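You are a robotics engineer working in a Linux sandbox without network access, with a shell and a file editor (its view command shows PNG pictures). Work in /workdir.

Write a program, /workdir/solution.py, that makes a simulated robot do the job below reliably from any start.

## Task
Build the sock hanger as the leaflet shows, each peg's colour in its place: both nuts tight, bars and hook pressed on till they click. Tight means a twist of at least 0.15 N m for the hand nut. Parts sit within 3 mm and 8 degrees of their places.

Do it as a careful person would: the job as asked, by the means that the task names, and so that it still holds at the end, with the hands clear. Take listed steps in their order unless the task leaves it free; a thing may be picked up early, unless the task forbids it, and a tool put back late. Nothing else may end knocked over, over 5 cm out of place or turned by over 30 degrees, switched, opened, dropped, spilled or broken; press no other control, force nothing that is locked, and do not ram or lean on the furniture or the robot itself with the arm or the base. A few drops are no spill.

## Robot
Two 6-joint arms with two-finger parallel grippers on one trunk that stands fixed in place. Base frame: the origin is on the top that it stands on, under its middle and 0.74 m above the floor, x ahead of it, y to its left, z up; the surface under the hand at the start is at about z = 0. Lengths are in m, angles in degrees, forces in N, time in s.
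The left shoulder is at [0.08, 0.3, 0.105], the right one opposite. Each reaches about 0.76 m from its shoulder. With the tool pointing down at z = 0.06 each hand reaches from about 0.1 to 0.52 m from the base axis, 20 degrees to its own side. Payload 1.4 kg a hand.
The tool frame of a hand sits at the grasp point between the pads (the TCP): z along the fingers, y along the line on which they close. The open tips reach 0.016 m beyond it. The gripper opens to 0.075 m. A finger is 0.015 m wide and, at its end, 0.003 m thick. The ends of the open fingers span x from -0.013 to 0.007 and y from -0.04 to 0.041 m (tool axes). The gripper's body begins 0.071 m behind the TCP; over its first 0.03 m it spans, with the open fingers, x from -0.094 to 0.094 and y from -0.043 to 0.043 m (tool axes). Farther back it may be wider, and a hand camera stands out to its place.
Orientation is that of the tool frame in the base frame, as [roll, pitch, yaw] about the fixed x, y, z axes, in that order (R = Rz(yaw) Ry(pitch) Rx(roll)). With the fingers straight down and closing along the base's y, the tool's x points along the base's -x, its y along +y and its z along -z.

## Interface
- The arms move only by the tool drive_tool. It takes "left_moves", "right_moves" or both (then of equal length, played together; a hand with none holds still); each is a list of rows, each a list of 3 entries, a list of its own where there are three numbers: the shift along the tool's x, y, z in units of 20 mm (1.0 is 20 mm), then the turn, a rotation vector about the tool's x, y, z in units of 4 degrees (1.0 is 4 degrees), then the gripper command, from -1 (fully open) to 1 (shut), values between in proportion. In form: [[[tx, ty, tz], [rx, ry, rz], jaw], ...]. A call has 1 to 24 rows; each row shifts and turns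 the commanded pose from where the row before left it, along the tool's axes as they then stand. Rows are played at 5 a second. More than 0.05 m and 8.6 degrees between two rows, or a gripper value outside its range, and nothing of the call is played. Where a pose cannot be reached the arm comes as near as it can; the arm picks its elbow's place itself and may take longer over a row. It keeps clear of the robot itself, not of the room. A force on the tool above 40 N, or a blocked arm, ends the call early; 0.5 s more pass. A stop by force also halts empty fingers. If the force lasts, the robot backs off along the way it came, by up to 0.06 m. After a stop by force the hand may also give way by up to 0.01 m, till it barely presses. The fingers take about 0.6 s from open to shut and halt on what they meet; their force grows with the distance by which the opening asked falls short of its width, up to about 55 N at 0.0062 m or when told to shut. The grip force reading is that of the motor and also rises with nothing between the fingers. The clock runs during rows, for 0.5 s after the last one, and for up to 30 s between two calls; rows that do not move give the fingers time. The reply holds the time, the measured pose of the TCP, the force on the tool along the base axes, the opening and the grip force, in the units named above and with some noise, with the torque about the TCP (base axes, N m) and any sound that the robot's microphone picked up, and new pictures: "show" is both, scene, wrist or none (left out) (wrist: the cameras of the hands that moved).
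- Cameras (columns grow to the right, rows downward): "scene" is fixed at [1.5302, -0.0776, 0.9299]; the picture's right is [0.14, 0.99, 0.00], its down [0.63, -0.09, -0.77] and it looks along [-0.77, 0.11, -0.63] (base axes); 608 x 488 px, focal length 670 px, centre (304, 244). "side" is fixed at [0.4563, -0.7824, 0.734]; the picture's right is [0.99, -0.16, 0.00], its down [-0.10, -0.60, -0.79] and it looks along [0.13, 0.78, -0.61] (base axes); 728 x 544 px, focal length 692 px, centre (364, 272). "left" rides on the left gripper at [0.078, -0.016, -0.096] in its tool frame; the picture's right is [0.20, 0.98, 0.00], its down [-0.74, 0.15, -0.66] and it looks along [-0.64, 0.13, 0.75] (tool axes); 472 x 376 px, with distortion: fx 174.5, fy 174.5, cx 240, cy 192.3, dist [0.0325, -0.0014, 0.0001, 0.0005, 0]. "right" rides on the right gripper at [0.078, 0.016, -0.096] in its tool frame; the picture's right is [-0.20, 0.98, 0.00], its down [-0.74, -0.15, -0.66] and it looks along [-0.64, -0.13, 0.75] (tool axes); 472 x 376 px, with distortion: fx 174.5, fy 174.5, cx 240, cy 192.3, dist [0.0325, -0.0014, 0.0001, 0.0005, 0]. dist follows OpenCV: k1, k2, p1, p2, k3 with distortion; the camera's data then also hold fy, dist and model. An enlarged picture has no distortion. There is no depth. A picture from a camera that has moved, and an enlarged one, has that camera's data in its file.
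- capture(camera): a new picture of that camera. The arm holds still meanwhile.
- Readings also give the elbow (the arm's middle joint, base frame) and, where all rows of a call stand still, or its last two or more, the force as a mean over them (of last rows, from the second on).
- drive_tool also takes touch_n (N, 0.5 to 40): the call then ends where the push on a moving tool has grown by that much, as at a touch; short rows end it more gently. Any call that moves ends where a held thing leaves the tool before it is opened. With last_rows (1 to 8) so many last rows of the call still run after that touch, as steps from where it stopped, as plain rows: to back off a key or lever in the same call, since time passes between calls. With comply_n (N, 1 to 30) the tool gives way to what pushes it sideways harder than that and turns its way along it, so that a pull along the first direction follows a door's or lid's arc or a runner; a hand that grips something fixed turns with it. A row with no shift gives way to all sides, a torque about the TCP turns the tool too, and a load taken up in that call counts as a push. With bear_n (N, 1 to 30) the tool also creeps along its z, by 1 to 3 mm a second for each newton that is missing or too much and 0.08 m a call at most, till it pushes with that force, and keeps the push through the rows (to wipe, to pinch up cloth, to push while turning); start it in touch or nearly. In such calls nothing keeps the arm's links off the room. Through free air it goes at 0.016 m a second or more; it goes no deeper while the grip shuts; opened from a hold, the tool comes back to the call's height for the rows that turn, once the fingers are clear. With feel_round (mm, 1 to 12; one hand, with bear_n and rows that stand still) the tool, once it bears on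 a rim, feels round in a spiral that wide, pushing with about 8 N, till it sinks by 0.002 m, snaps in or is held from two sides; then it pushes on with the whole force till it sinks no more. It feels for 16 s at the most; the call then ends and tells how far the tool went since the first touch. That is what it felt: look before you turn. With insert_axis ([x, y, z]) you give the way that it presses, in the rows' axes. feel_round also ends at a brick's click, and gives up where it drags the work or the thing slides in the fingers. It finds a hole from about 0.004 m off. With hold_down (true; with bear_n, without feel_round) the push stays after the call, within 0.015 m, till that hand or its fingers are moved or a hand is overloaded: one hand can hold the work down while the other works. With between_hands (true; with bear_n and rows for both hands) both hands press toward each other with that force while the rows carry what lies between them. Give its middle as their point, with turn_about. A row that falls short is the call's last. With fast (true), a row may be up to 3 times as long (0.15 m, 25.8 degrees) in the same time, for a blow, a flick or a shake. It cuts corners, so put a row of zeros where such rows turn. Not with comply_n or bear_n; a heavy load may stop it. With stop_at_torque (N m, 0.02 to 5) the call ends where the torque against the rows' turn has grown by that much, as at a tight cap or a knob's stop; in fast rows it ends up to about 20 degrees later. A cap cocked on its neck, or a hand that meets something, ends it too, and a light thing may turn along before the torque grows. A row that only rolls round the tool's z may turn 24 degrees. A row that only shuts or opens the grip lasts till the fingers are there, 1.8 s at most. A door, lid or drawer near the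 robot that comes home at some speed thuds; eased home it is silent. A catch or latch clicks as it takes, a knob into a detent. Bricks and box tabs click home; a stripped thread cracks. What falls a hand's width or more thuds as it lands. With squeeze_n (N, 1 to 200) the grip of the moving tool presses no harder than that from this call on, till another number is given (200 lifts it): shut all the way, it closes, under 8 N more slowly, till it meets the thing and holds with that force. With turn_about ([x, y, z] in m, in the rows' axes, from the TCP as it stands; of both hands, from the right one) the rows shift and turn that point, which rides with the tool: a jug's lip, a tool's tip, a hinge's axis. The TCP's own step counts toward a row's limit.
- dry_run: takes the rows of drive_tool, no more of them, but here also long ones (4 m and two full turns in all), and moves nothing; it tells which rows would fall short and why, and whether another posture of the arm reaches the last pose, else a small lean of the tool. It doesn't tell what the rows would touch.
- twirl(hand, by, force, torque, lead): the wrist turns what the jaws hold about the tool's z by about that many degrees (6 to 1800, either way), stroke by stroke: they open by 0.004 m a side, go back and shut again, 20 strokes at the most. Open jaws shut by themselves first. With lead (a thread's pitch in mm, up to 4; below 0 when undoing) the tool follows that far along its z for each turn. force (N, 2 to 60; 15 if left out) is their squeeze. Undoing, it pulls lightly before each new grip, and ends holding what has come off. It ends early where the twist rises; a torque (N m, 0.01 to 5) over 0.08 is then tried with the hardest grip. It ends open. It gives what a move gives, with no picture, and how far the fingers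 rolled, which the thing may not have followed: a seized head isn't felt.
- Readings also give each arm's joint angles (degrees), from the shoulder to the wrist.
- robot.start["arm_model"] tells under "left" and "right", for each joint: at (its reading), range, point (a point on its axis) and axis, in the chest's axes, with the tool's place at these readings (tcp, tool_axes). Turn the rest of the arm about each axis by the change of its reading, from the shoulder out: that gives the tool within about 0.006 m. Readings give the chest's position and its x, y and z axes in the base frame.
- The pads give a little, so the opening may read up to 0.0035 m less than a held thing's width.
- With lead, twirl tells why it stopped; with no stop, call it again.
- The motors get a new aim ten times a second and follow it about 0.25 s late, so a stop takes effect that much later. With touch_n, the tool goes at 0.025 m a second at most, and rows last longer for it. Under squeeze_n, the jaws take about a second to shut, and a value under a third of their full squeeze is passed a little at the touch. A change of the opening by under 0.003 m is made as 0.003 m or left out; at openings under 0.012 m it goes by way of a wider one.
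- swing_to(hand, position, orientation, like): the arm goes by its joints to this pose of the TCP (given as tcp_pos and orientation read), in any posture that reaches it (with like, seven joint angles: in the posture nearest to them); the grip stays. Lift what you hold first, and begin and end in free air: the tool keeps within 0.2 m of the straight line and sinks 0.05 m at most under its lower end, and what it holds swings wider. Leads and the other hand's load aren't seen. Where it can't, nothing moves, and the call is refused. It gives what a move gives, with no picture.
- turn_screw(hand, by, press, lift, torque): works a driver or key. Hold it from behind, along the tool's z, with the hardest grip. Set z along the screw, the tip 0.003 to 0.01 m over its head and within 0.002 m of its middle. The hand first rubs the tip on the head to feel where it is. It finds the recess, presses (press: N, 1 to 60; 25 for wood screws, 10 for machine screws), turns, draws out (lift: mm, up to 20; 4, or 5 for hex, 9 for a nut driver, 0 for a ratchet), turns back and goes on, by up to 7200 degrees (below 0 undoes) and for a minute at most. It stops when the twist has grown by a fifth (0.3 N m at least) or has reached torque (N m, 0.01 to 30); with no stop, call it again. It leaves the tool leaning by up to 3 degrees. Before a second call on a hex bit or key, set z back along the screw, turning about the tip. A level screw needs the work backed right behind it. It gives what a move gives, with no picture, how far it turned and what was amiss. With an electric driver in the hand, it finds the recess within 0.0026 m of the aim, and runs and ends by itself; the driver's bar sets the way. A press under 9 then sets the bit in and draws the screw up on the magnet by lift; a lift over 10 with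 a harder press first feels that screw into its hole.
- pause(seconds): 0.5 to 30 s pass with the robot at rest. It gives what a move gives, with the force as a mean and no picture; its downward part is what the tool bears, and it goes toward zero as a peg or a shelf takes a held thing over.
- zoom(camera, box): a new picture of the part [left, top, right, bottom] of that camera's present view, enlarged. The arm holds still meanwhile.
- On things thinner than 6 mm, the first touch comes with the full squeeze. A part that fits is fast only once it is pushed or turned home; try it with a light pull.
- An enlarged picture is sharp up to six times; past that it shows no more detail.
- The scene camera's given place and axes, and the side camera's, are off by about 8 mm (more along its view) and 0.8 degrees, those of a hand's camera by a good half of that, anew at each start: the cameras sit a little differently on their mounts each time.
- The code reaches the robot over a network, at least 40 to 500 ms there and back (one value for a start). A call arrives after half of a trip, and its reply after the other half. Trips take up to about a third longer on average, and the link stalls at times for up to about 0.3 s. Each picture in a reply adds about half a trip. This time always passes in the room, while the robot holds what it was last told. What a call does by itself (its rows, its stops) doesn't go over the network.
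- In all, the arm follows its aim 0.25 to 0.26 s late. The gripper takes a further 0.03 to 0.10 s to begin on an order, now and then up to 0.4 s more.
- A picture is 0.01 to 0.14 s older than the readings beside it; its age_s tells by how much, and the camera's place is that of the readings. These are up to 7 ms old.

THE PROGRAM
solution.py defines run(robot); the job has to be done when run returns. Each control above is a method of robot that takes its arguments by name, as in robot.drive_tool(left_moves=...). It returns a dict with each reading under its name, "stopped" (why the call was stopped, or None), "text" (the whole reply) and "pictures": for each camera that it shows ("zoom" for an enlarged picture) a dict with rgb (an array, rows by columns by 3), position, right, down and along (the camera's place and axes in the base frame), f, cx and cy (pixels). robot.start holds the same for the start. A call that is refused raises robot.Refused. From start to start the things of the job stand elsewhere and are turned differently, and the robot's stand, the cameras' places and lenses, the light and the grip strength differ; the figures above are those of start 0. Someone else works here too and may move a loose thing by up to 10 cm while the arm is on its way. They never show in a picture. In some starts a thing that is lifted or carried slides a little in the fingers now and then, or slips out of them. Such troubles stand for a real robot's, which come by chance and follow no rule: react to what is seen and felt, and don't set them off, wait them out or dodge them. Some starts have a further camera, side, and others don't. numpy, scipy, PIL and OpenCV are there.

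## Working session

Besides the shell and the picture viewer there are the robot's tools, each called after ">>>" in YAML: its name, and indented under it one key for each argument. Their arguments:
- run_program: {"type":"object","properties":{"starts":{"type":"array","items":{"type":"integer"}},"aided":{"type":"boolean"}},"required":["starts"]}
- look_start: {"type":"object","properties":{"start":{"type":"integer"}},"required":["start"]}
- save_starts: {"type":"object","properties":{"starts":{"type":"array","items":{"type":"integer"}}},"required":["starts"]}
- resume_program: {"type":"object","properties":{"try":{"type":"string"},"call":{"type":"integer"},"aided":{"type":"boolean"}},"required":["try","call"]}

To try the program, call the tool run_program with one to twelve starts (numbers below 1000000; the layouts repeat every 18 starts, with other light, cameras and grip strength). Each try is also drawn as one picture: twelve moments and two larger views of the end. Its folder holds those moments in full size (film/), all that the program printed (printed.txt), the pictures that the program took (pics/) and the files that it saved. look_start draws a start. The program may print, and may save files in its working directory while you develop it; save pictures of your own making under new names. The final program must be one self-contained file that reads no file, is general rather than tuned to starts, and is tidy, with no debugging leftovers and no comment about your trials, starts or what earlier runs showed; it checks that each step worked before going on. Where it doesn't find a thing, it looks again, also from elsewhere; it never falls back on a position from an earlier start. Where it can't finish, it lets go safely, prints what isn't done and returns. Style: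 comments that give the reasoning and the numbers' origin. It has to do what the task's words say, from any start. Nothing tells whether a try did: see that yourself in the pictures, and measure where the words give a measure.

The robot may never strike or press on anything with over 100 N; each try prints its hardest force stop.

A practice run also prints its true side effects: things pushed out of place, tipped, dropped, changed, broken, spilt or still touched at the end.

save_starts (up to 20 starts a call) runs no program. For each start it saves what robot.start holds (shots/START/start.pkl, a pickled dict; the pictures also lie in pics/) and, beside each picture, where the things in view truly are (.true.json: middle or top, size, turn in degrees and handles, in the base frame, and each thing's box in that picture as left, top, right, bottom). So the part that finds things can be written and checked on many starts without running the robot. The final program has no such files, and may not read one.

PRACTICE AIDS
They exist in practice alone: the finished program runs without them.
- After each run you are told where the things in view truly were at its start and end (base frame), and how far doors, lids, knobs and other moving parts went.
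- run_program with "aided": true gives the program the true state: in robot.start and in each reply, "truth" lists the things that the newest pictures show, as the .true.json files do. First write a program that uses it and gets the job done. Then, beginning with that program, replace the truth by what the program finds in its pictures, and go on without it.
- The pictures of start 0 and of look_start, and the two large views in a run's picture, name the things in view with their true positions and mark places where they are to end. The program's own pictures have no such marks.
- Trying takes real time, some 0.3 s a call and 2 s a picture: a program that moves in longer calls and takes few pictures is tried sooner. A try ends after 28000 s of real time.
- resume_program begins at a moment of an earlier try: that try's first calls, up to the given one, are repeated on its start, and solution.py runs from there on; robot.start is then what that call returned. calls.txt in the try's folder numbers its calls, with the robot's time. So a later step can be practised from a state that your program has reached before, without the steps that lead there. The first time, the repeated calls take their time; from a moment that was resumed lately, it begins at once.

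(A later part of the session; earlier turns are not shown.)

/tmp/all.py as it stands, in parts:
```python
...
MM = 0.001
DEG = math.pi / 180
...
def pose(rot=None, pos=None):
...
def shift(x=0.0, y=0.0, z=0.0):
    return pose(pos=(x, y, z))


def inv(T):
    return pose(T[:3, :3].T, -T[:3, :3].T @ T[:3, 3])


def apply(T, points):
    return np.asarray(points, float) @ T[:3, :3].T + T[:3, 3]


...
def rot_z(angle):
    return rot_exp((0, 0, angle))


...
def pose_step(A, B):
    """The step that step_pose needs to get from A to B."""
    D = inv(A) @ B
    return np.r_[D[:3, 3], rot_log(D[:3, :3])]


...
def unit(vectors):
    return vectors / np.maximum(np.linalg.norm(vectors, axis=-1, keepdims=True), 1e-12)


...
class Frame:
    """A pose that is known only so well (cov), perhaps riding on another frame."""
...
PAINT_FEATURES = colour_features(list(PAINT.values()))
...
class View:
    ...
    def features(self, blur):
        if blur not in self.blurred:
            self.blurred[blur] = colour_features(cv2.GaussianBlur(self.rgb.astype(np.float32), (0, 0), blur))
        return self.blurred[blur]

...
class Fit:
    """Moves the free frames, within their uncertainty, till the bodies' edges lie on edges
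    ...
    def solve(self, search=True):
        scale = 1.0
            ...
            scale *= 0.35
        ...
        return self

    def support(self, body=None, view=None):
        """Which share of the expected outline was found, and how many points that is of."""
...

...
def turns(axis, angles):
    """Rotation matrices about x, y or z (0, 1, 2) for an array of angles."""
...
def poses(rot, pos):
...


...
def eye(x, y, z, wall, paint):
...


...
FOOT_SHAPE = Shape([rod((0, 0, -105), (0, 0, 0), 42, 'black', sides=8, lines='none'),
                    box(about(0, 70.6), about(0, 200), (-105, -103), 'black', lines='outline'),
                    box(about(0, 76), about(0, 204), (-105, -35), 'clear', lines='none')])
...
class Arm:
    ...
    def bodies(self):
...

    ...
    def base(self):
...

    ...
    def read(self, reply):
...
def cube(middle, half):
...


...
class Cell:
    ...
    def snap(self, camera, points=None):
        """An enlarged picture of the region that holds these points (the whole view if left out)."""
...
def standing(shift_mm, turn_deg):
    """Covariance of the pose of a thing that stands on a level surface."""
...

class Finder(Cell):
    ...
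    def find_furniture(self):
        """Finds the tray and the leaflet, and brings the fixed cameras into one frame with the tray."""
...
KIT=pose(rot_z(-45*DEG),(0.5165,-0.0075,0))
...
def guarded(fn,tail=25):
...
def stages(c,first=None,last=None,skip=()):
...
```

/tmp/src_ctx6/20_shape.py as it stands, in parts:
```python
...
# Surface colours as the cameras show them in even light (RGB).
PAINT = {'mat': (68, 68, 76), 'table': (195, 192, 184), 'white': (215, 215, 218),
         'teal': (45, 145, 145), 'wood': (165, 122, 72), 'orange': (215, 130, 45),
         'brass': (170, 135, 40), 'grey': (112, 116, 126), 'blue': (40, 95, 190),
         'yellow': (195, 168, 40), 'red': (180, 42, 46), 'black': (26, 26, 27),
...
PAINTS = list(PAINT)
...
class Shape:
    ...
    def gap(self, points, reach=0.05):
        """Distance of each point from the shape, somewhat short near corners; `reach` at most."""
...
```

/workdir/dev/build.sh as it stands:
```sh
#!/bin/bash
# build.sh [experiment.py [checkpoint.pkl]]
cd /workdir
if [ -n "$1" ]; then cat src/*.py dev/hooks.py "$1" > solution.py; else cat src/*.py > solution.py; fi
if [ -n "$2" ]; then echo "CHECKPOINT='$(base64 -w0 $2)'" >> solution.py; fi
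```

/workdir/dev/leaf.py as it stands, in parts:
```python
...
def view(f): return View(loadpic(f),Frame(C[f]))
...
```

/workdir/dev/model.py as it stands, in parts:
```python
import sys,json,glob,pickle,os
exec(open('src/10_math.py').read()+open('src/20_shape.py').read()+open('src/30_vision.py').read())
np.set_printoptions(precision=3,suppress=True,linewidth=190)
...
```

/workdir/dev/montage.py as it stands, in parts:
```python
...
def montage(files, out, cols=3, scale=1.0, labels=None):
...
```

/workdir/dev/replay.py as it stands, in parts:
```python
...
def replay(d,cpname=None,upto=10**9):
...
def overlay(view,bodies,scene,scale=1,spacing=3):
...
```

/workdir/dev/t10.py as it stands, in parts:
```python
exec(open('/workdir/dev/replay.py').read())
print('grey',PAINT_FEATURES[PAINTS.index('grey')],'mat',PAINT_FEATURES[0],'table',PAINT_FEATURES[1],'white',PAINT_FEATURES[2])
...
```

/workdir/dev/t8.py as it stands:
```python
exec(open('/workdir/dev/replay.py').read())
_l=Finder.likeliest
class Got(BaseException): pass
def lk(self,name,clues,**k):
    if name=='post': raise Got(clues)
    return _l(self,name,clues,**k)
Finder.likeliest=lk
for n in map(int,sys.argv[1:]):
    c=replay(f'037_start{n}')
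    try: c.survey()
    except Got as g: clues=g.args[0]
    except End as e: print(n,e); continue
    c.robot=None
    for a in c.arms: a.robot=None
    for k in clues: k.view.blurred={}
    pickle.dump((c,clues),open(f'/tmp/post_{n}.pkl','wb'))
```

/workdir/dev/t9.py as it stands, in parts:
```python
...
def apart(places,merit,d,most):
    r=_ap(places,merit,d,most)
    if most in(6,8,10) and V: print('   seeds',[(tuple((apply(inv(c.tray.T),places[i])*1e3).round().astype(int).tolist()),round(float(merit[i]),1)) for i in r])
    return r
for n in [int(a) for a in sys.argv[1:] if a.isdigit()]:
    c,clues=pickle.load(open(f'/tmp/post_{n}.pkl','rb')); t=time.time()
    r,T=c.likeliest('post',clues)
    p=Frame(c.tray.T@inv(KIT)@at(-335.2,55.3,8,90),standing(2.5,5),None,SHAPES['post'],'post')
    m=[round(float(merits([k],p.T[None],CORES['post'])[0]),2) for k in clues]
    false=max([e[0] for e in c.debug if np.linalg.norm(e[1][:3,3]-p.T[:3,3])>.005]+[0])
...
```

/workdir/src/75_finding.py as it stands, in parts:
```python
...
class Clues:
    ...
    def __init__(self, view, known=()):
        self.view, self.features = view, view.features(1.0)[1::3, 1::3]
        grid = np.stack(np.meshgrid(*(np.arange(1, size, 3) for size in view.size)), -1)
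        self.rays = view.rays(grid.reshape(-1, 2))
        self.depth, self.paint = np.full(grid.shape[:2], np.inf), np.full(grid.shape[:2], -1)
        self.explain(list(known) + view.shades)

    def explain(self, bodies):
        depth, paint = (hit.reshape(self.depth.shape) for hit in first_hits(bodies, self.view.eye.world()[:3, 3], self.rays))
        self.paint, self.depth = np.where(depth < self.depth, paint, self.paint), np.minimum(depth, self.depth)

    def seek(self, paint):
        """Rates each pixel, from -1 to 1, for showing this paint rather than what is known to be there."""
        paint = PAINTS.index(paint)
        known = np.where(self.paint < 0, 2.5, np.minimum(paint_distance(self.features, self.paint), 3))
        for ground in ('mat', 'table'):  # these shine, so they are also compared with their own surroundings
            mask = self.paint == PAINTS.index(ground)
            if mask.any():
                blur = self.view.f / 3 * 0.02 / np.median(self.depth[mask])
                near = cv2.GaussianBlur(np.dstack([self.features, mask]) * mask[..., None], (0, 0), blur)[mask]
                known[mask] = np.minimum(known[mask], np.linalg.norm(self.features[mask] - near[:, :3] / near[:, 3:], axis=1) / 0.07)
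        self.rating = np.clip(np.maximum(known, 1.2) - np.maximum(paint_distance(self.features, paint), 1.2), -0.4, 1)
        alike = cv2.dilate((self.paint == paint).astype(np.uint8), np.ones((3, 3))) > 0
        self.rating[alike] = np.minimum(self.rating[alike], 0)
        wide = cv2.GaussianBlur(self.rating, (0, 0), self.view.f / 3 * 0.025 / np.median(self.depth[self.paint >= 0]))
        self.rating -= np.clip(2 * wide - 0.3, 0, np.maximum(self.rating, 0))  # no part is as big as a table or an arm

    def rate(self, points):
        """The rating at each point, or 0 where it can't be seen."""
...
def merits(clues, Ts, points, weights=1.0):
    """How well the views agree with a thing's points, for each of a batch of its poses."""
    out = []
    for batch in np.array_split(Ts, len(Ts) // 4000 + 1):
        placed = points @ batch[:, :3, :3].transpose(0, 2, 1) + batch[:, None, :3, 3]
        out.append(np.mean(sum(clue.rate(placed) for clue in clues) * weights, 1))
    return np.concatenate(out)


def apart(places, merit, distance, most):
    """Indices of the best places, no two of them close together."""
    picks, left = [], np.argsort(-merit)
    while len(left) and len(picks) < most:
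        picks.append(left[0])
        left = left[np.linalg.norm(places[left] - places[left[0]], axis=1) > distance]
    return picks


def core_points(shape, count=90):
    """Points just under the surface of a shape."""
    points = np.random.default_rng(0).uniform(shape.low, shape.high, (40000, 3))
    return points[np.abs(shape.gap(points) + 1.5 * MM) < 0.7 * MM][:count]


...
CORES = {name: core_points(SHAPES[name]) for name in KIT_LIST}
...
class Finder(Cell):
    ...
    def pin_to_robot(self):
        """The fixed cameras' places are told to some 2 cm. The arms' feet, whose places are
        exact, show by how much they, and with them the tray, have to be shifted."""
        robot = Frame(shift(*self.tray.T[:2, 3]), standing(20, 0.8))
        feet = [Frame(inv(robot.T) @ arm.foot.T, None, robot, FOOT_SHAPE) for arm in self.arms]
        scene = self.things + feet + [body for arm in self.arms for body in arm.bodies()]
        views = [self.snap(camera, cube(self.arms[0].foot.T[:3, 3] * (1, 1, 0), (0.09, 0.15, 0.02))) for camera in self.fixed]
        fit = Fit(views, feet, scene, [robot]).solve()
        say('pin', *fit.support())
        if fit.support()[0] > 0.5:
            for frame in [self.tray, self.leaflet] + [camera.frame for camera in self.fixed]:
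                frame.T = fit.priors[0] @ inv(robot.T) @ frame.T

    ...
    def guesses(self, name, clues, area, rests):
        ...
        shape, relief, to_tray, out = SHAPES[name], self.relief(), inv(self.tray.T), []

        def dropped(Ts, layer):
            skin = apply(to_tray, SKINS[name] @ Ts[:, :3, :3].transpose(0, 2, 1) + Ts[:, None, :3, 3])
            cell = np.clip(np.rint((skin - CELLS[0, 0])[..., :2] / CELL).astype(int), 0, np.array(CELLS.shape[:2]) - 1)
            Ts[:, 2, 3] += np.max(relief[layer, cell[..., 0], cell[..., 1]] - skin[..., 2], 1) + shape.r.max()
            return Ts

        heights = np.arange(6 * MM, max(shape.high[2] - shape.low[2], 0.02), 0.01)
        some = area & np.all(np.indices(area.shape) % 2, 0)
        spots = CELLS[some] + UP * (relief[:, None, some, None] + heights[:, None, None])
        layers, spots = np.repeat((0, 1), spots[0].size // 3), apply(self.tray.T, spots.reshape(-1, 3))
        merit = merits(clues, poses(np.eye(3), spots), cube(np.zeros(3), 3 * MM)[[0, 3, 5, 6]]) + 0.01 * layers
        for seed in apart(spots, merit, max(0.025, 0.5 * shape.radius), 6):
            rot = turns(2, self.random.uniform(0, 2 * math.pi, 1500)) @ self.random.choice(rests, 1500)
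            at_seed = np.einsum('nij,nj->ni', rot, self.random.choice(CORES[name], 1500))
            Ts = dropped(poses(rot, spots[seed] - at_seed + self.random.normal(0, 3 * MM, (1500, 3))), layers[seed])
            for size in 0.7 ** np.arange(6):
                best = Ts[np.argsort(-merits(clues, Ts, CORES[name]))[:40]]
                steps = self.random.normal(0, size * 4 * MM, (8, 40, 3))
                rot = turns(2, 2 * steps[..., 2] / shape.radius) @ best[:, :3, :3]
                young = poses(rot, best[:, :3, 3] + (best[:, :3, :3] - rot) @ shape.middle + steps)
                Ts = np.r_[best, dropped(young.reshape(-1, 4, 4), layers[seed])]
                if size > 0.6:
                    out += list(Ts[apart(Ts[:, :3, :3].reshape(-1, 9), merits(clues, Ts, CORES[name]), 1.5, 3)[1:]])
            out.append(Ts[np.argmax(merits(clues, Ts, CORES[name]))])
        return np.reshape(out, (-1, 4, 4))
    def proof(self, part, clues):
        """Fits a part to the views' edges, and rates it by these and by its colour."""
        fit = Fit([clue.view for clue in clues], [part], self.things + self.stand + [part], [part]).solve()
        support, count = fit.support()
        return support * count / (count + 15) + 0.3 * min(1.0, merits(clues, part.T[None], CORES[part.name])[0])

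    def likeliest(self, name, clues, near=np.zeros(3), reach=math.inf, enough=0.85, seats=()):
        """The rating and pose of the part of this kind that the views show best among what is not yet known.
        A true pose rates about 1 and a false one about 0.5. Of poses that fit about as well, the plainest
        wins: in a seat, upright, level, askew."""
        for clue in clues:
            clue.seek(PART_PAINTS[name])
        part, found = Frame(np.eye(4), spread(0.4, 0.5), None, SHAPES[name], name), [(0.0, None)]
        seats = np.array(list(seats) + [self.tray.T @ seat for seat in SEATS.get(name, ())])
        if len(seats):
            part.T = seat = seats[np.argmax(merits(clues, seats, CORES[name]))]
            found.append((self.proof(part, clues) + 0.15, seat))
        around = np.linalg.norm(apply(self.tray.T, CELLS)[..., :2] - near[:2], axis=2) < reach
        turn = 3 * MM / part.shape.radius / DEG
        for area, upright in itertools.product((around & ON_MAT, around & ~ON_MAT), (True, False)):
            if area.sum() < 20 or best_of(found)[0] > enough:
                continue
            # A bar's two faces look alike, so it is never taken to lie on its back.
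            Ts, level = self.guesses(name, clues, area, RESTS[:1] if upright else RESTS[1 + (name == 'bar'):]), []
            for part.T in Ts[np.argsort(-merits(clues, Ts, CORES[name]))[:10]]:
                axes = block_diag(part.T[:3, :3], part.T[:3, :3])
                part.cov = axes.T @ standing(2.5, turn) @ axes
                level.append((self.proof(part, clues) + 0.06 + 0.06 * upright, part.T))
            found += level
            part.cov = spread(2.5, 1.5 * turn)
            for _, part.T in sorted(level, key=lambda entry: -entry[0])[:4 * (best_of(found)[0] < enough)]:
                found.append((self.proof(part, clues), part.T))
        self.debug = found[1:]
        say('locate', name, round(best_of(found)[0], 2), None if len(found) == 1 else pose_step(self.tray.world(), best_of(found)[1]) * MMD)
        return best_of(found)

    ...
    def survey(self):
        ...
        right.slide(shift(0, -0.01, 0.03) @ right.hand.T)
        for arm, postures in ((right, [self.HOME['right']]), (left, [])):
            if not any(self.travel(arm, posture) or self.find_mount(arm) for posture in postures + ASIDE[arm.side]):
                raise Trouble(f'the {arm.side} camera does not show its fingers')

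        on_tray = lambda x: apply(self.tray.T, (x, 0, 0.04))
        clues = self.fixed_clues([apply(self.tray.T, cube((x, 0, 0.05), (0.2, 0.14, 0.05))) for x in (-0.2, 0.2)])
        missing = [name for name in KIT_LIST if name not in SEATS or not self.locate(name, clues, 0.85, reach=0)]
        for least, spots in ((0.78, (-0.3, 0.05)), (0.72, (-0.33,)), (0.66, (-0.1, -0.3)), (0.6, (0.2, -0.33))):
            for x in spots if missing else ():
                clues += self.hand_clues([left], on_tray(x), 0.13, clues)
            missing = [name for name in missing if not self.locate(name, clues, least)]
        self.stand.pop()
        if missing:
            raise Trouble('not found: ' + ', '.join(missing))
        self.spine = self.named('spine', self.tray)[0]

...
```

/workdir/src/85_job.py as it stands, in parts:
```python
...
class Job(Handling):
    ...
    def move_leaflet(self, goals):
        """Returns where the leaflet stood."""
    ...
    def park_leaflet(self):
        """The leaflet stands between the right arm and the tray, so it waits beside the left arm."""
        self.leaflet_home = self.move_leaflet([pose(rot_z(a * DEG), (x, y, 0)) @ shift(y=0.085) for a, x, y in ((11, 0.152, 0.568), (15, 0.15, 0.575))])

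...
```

```bash
cd /workdir && python3 - <<'EOF'
p='src/20_shape.py'; s=open(p).read()
s=s.replace("'grey': (112, 116, 126)","'grey': (126, 129, 136)").replace("'mat': (68, 68, 76)","'mat': (69, 70, 74)")
open(p,'w').write(s)
p='src/75_finding.py'; s=open(p).read()
s=s.replace('''        self.explain(list(known) + view.shades)
''','''        self.explain(list(known) + view.shades)
        mat = self.paint == PAINTS.index('mat')
        if mat.mean() > 0.02:  # the mat is a neutral grey, so it shows the camera's colour cast
            self.features = self.features - np.median(self.features[mat] - PAINT_FEATURES[self.paint[mat]], 0) * np.float32([0, 1, 1])
''')
s=s.replace('''def apart(places, merit, distance, most):''','''def likeness(clues, Ts, name):
    """The merits of poses of a part. Its lit side tells most: in the shade, grey is as dark as the mat."""
    points, normals = CORES[name]
    lit = np.clip(Ts[:, 2, :3] @ normals.T + 0.25, 0, 1)
    return merits(clues, Ts, points, lit / lit.mean(1, keepdims=True))


def apart(places, merit, distance, most):''')
s=s.replace('''    out = []
    for batch in np.array_split(Ts, len(Ts) // 4000 + 1):
        placed = points @ batch[:, :3, :3].transpose(0, 2, 1) + batch[:, None, :3, 3]
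        out.append(np.mean(sum(clue.rate(placed) for clue in clues) * weights, 1))
    return np.concatenate(out)
''','''    out = []
    for batch in np.array_split(Ts, len(Ts) // 4000 + 1):
        placed = points @ batch[:, :3, :3].transpose(0, 2, 1) + batch[:, None, :3, 3]
        out.append(sum(clue.rate(placed) for clue in clues))
    return np.mean(np.concatenate(out) * weights, 1)
''')
s=s.replace('''def core_points(shape, count=90):
    """Points just under the surface of a shape."""
    points = np.random.default_rng(0).uniform(shape.low, shape.high, (40000, 3))
    return points[np.abs(shape.gap(points) + 1.5 * MM) < 0.7 * MM][:count]
''','''def core_points(shape, count=120):
    """Points just under the surface of a shape, and the way out from each."""
    points = np.random.default_rng(0).uniform(shape.low, shape.high, (40000, 3))
    points = points[np.abs(shape.gap(points) + 1.2 * MM) < 0.7 * MM][:count]
    return points, unit(shape.gap(points[:, None] + 2.5 * MM * np.eye(3)) - shape.gap(points[:, None] - 2.5 * MM * np.eye(3)))
''')
s=s.replace("merits(clues, Ts, CORES[name])","likeness(clues, Ts, name)").replace("merits(clues, seats, CORES[name])","likeness(clues, seats, name)")
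s=s.replace("merits(clues, part.T[None], CORES[part.name])","likeness(clues, part.T[None], part.name)").replace("self.random.choice(CORES[name], 1500)","self.random.choice(CORES[name][0], 1500)")
open(p,'w').write(s)
EOF
sed -i "s/merits(\[k\],p.T\[None\],CORES\['post'\])/likeness([k],p.T[None],'post')/" dev/t9.py
sed -i "s/    c,clues=pickle.load(open(f'\/tmp\/post_{n}.pkl','rb')); t=time.time()/    c,clues=pickle.load(open(f'\/tmp\/post_{n}.pkl','rb')); clues=[Clues(k.view,c.things+c.stand) for k in clues]; t=time.time()/" dev/t9.py
export OMP_NUM_THREADS=1 OPENBLAS_NUM_THREADS=1; time (python3 dev/t9.py 0 1 2 3 5 > /tmp/a & python3 dev/t9.py 6 9 11 14 17 > /tmp/b; wait); cat /tmp/a /tmp/b
```

```text
0 1.07 [-335.14   55.45    8.03   -0.     -0.01   89.42] true merit [0.06, 0.0, 0.08, 0.0, 0.4, 0.0] proof 0.93 best false 0.51 2
1 1.17 [-334.99   55.27    7.99   -0.      0.    -89.98] true merit [0.12, 0.0, 0.32, 0.0, 0.28, 0.0] proof 0.99 best false 0.54 2
2 1.08 [-334.86   55.28    8.03    0.     -0.    -90.24] true merit [0.07, 0.0, 0.06, 0.0, 0.4, 0.0] proof 0.97 best false 0.53 2
3 1.14 [-334.97   55.62    8.04   -0.     -0.     90.18] true merit [0.05, 0.0, 0.19, 0.0, 0.46, 0.0] proof 1.02 best false 0.51 2
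5 1.14 [-335.18   55.04    8.      0.      0.    -89.81] true merit [0.04, 0.0, 0.02, 0.0, 0.44, 0.0] proof 1.01 best false 0.57 2
6 1.08 [-335.05   55.56    8.02    0.     -0.    -90.19] true merit [0.02, 0.0, 0.07, 0.0, 0.33, 0.0] proof 0.95 best false 0.57 2
9 1.05 [-334.85   55.55    8.      0.     -0.    -90.02] true merit [0.09, 0.0, 0.06, 0.0, 0.24, 0.0] proof 0.93 best false 0.56 2
11 1.13 [-335.04   55.3     8.02    0.     -0.    -89.84] true merit [0.03, 0.0, 0.02, 0.0, 0.36, 0.0] proof 0.96 best false 0.48 2
14 0.59 [-498.84  -80.07   50.02   -2.06   89.98    2.07] true merit [-0.01, 0.0, 0.0, 0.0, 0.13, 0.0] proof 0.73 best false 0.59 10
17 0.64 [  44.18 -195.37   44.52   87.96   -8.46   -2.24] true merit [-0.01, 0.0, 0.01, 0.0, -0.16, 0.0] proof 0.73 best false 0.64 9
real	0m28.570s
user	0m41.297s
sys	0m0.296s
```

```bash
cd /workdir && python3 - <<'EOF'
p='src/75_finding.py'; s=open(p).read()
old=s[s.index("        for ground in ('mat', 'table'):"):s.index("        self.rating = np.clip(np.maximum(known, 1.2)")]
new='''        for ground in ('mat', 'table'):  # these shine, so they are compared with themselves, as a whole and nearby
            mask = self.paint == PAINTS.index(ground)
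            if mask.any():
                blur = self.view.f / 3 * 0.02 / np.median(self.depth[mask])
                near = cv2.GaussianBlur(np.dstack([self.features, mask]) * mask[..., None], (0, 0), blur)[mask]
                usual = np.array(np.broadcast_arrays(np.median(self.features[mask], 0), near[:, :3] / near[:, 3:]))
                known[mask] = np.minimum(np.linalg.norm(self.features[mask] - usual, axis=2).min(0) / 0.07, 3)
'''
s=s.replace(old,new)
open(p,'w').write(s)
EOF
export OMP_NUM_THREADS=1 OPENBLAS_NUM_THREADS=1; time (python3 dev/t8.py 14;python3 dev/t9.py 0 1 2 3 5 > /tmp/a & python3 dev/t9.py 6 9 11 14 17 > /tmp/b; wait); cat /tmp/a /tmp/b
```

```text
0 1.11 [-335.14   55.46    8.03   -0.     -0.01   89.64] true merit [0.13, 0.0, 0.08, 0.0, 0.42, 0.0] proof 0.95 best false 0.52 2
1 1.21 [-334.99   55.28    7.99   -0.      0.    -89.97] true merit [0.34, 0.0, 0.33, 0.0, 0.43, 0.0] proof 1.08 best false 0 2
2 1.15 [-334.89   55.26    8.03   -0.     -0.     90.  ] true merit [0.15, 0.0, 0.09, 0.0, 0.46, 0.0] proof 1.01 best false 0.51 2
3 1.19 [-335.02   55.6     8.04   -0.     -0.     90.05] true merit [0.07, 0.0, 0.25, 0.0, 0.51, 0.0] proof 1.07 best false 0.52 2
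5 1.2 [-335.19   55.07    8.      0.      0.    -89.84] true merit [0.05, 0.0, 0.15, 0.0, 0.49, 0.0] proof 1.06 best false 0.67 2
6 1.11 [-335.11   55.47    8.02    0.     -0.    -90.34] true merit [0.02, 0.0, 0.08, 0.0, 0.43, 0.0] proof 0.98 best false 0.47 2
9 1.15 [-334.88   55.54    8.      0.     -0.    -90.  ] true merit [0.12, 0.0, 0.07, 0.0, 0.42, 0.0] proof 1.0 best false 0.58 2
11 1.18 [-335.04   55.3     8.02    0.     -0.    -89.86] true merit [0.06, 0.0, 0.03, 0.0, 0.42, 0.0] proof 1.0 best false 0 2
14 0.63 [-501.21  -81.52   50.02   -8.86   89.68    8.86] true merit [0.0, 0.0, 0.0, 0.0, 0.45, 0.0] proof 0.78 best false 0.63 9
17 1.1 [-335.17   55.31    8.04    0.01   -0.    -90.17] true merit [0.09, 0.0, 0.02, 0.0, 0.4, 0.0] proof 0.93 best false 0.58 2
real	0m38.430s
user	0m50.923s
sys	0m0.416s
```

```bash
cd /workdir && python3 - <<'EOF'
p='src/75_finding.py'; s=open(p).read()
old=s[s.index("        for seed in apart(spots, merit, max(0.025"):s.index("            for size in 0.7 ** np.arange(6):")]
new='''        seeds = apart(spots, merit, 0.02, 30)
        promise = np.array([likeness(clues, drawn(seed, 250), name).max() for seed in seeds])
        for seed in np.array(seeds)[apart(spots[seeds], promise, max(0.025, 0.5 * shape.radius), 5)]:
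            Ts = drawn(seed, 1500)
'''
s=s.replace(old,new)
s=s.replace('''        heights = np.arange(6 * MM, max(''','''        def drawn(seed, count):
            rot = turns(2, self.random.uniform(0, 2 * math.pi, count)) @ self.random.choice(rests, count)
            at_seed = np.einsum('nij,nj->ni', rot, self.random.choice(CORES[name][0], count))
            return dropped(poses(rot, spots[seed] - at_seed + self.random.normal(0, 3 * MM, (count, 3))), layers[seed])

        heights = np.arange(6 * MM, max(''')
open(p,'w').write(s)
EOF
sed -i 's/most in(6,8,10)/most in(5,)/' dev/t9.py
export OMP_NUM_THREADS=1 OPENBLAS_NUM_THREADS=1; time (python3 dev/t9.py 0 1 2 3 5 > /tmp/a & python3 dev/t9.py 6 9 11 14 17 > /tmp/b; wait); cat /tmp/a /tmp/b
```

```text
0 1.11 [-335.14   55.47    8.03   -0.     -0.01   89.61] true merit [0.13, 0.0, 0.08, 0.0, 0.42, 0.0] proof 0.95 best false 0.6 2
1 1.21 [-334.98   55.28    7.99   -0.      0.    -89.97] true merit [0.34, 0.0, 0.33, 0.0, 0.43, 0.0] proof 1.08 best false 0 2
2 1.14 [-334.88   55.34    8.03   -0.     -0.     89.91] true merit [0.15, 0.0, 0.09, 0.0, 0.46, 0.0] proof 1.01 best false 0.61 2
3 1.19 [-335.01   55.6     8.04   -0.     -0.     90.01] true merit [0.07, 0.0, 0.25, 0.0, 0.51, 0.0] proof 1.07 best false 0.53 2
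5 1.21 [-335.23   55.04    8.      0.      0.    -90.05] true merit [0.05, 0.0, 0.15, 0.0, 0.49, 0.0] proof 1.06 best false 0.52 2
6 1.11 [-335.08   55.47    8.02    0.     -0.    -90.28] true merit [0.02, 0.0, 0.08, 0.0, 0.43, 0.0] proof 0.98 best false 0.49 2
9 1.15 [-334.92   55.52    8.      0.     -0.    -89.99] true merit [0.12, 0.0, 0.07, 0.0, 0.42, 0.0] proof 1.0 best false 0.53 2
11 1.18 [-335.05   55.31    8.02    0.     -0.    -89.86] true merit [0.06, 0.0, 0.03, 0.0, 0.42, 0.0] proof 1.0 best false 0 2
14 1.0 [-335.38   54.99    8.01    0.     -0.    -90.03] true merit [0.0, 0.0, 0.0, 0.0, 0.45, 0.0] proof 0.78 best false 0.39 3
17 1.11 [-335.18   55.31    8.04    0.01   -0.    -90.12] true merit [0.09, 0.0, 0.02, 0.0, 0.4, 0.0] proof 0.93 best false 0.67 3
real	0m14.900s
user	0m28.979s
sys	0m0.275s
```

```bash
cd /workdir && grep -B1 -E "\] pin" runs/037_start*/trace.txt | grep fit | cut -c1-120; cat > dev/t11.py <<'EOF'
exec(open('/workdir/dev/replay.py').read())
ims=[]
for n in (9,2):
    c=replay(f'037_start{n}')
    c.find_furniture(); print(pose_step(KIT,c.tray.T)*MMD)
    robot = Frame(shift(*c.tray.T[:2, 3]), standing(20, 0.8))
    feet = [Frame(inv(robot.T) @ arm.foot.T, None, robot, FOOT_SHAPE) for arm in c.arms]
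    scene = c.things + feet + [body for arm in c.arms for body in arm.bodies()]
    views = [c.snap(camera, cube(c.arms[0].foot.T[:3, 3] * (1, 1, 0), (0.09, 0.15, 0.02))) for camera in c.fixed]
    fit = Fit(views, feet, scene, [robot]).solve()
    print(fit.support(),[fit.support(view=v) for v in views],pose_step(KIT,fit.priors[0] @ inv(robot.T) @c.tray.T)*MMD)
    ims+=[overlay(v,feet,scene) for v in views]
montage(ims,'view/m42.png',2,0.8)
EOF
python3 dev/t11.py
```

```text
runs/037_start0/trace.txt-[6 0s] fit 20 0.58/106 cam:5.0,0.3 cpu0.1
runs/037_start1/trace.txt-[6 0s] fit 20 0.59/152 cam:22.8,0.3 cpu0.2
runs/037_start11/trace.txt-[6 0s] fit 20 0.52/177 cam:13.2,0.5 cpu0.1
runs/037_start14/trace.txt-[6 0s] fit 20 0.58/95 cam:17.1,0.2 cpu0.1
runs/037_start17/trace.txt-[6 0s] fit 20 0.67/206 cam:17.9,0.3 cpu0.1
runs/037_start2/trace.txt-[6 0s] fit 20 0.51/172 cam:11.1,0.8 cpu0.1
runs/037_start3/trace.txt-[6 0s] fit 20 0.58/209 cam:7.3,1.0 cpu0.1
runs/037_start5/trace.txt-[6 0s] fit 20 0.53/163 cam:13.9,0.8 cpu0.1
runs/037_start6/trace.txt-[6 0s] fit 20 0.58/181 cam:9.9,0.3 cpu0.1
runs/037_start9/trace.txt-[6 0s] fit 20 0.43/176 cam:25.9,0.2 cpu0.1
[-22.77 -11.44  -0.    -0.     0.     0.06]
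(0.4375, 176) [(0.32954545454545453, 88), (0.5454545454545454, 88)] [-2.33  4.67  0.   -0.   -0.    0.36]
[ 1.2   0.68 -0.   -0.    0.   -0.36]
(0.5116279069767442, 172) [(0.36363636363636365, 66), (0.6037735849056604, 106)] [  1.6  -10.31  -0.     0.     0.    -1.14]
```

View /workdir/view/m42.png

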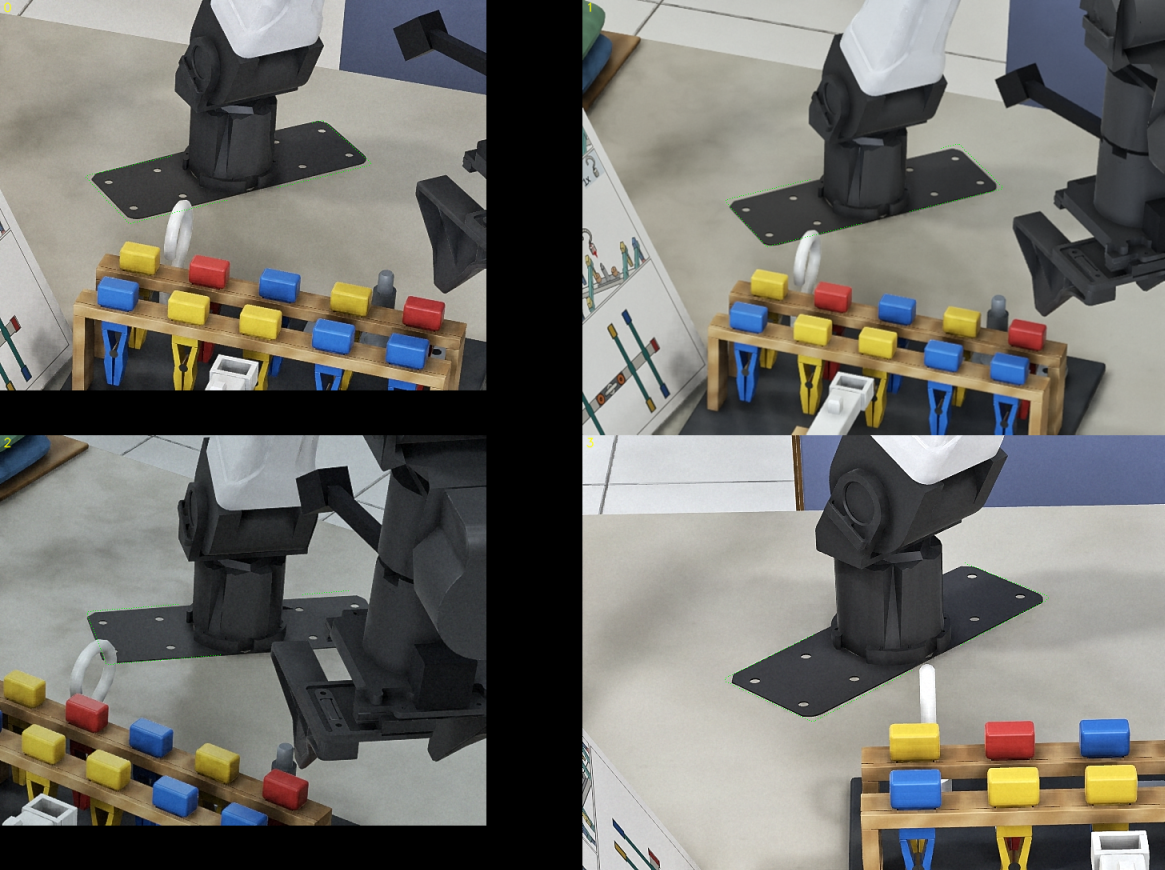

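```bash
cd /workdir && python3 - <<'EOF'
p='src/75_finding.py'; s=open(p).read()
s=s.replace("if fit.support()[0] > 0.5:\n            for frame in [self.tray","if fit.support()[0] > 0.35:\n            for frame in [self.tray")
s=s.replace("((0.78, (-0.3, 0.05)), (0.72, (-0.33,)), (0.66, (-0.1, -0.3)), (0.6, (0.2, -0.33)))","((0.85, (-0.3, 0.05)), (0.85, (-0.33,)), (0.82, (-0.1, -0.3)), (0.78, (0.2, -0.33)))")
open(p,'w').write(s)
p='src/85_job.py'; s=open(p).read()
s=s.replace("self.move_leaflet([pose(rot_z(a * DEG), (x, y, 0)) @ shift(y=0.085)","self.move_leaflet([pose(rot_z(a * DEG), apply(self.arms[0].base(), (x, y, 0)) * (1, 1, 0)) @ shift(y=0.085)")
open(p,'w').write(s)
EOF
cat > dev/e28.py <<'EOF'
def main(rb):
    c=Job(rb); rb.cell=c
    stages(c)
run=guarded(main,2)
EOF
dev/build.sh dev/e28.py
```

```text
(no output)
```

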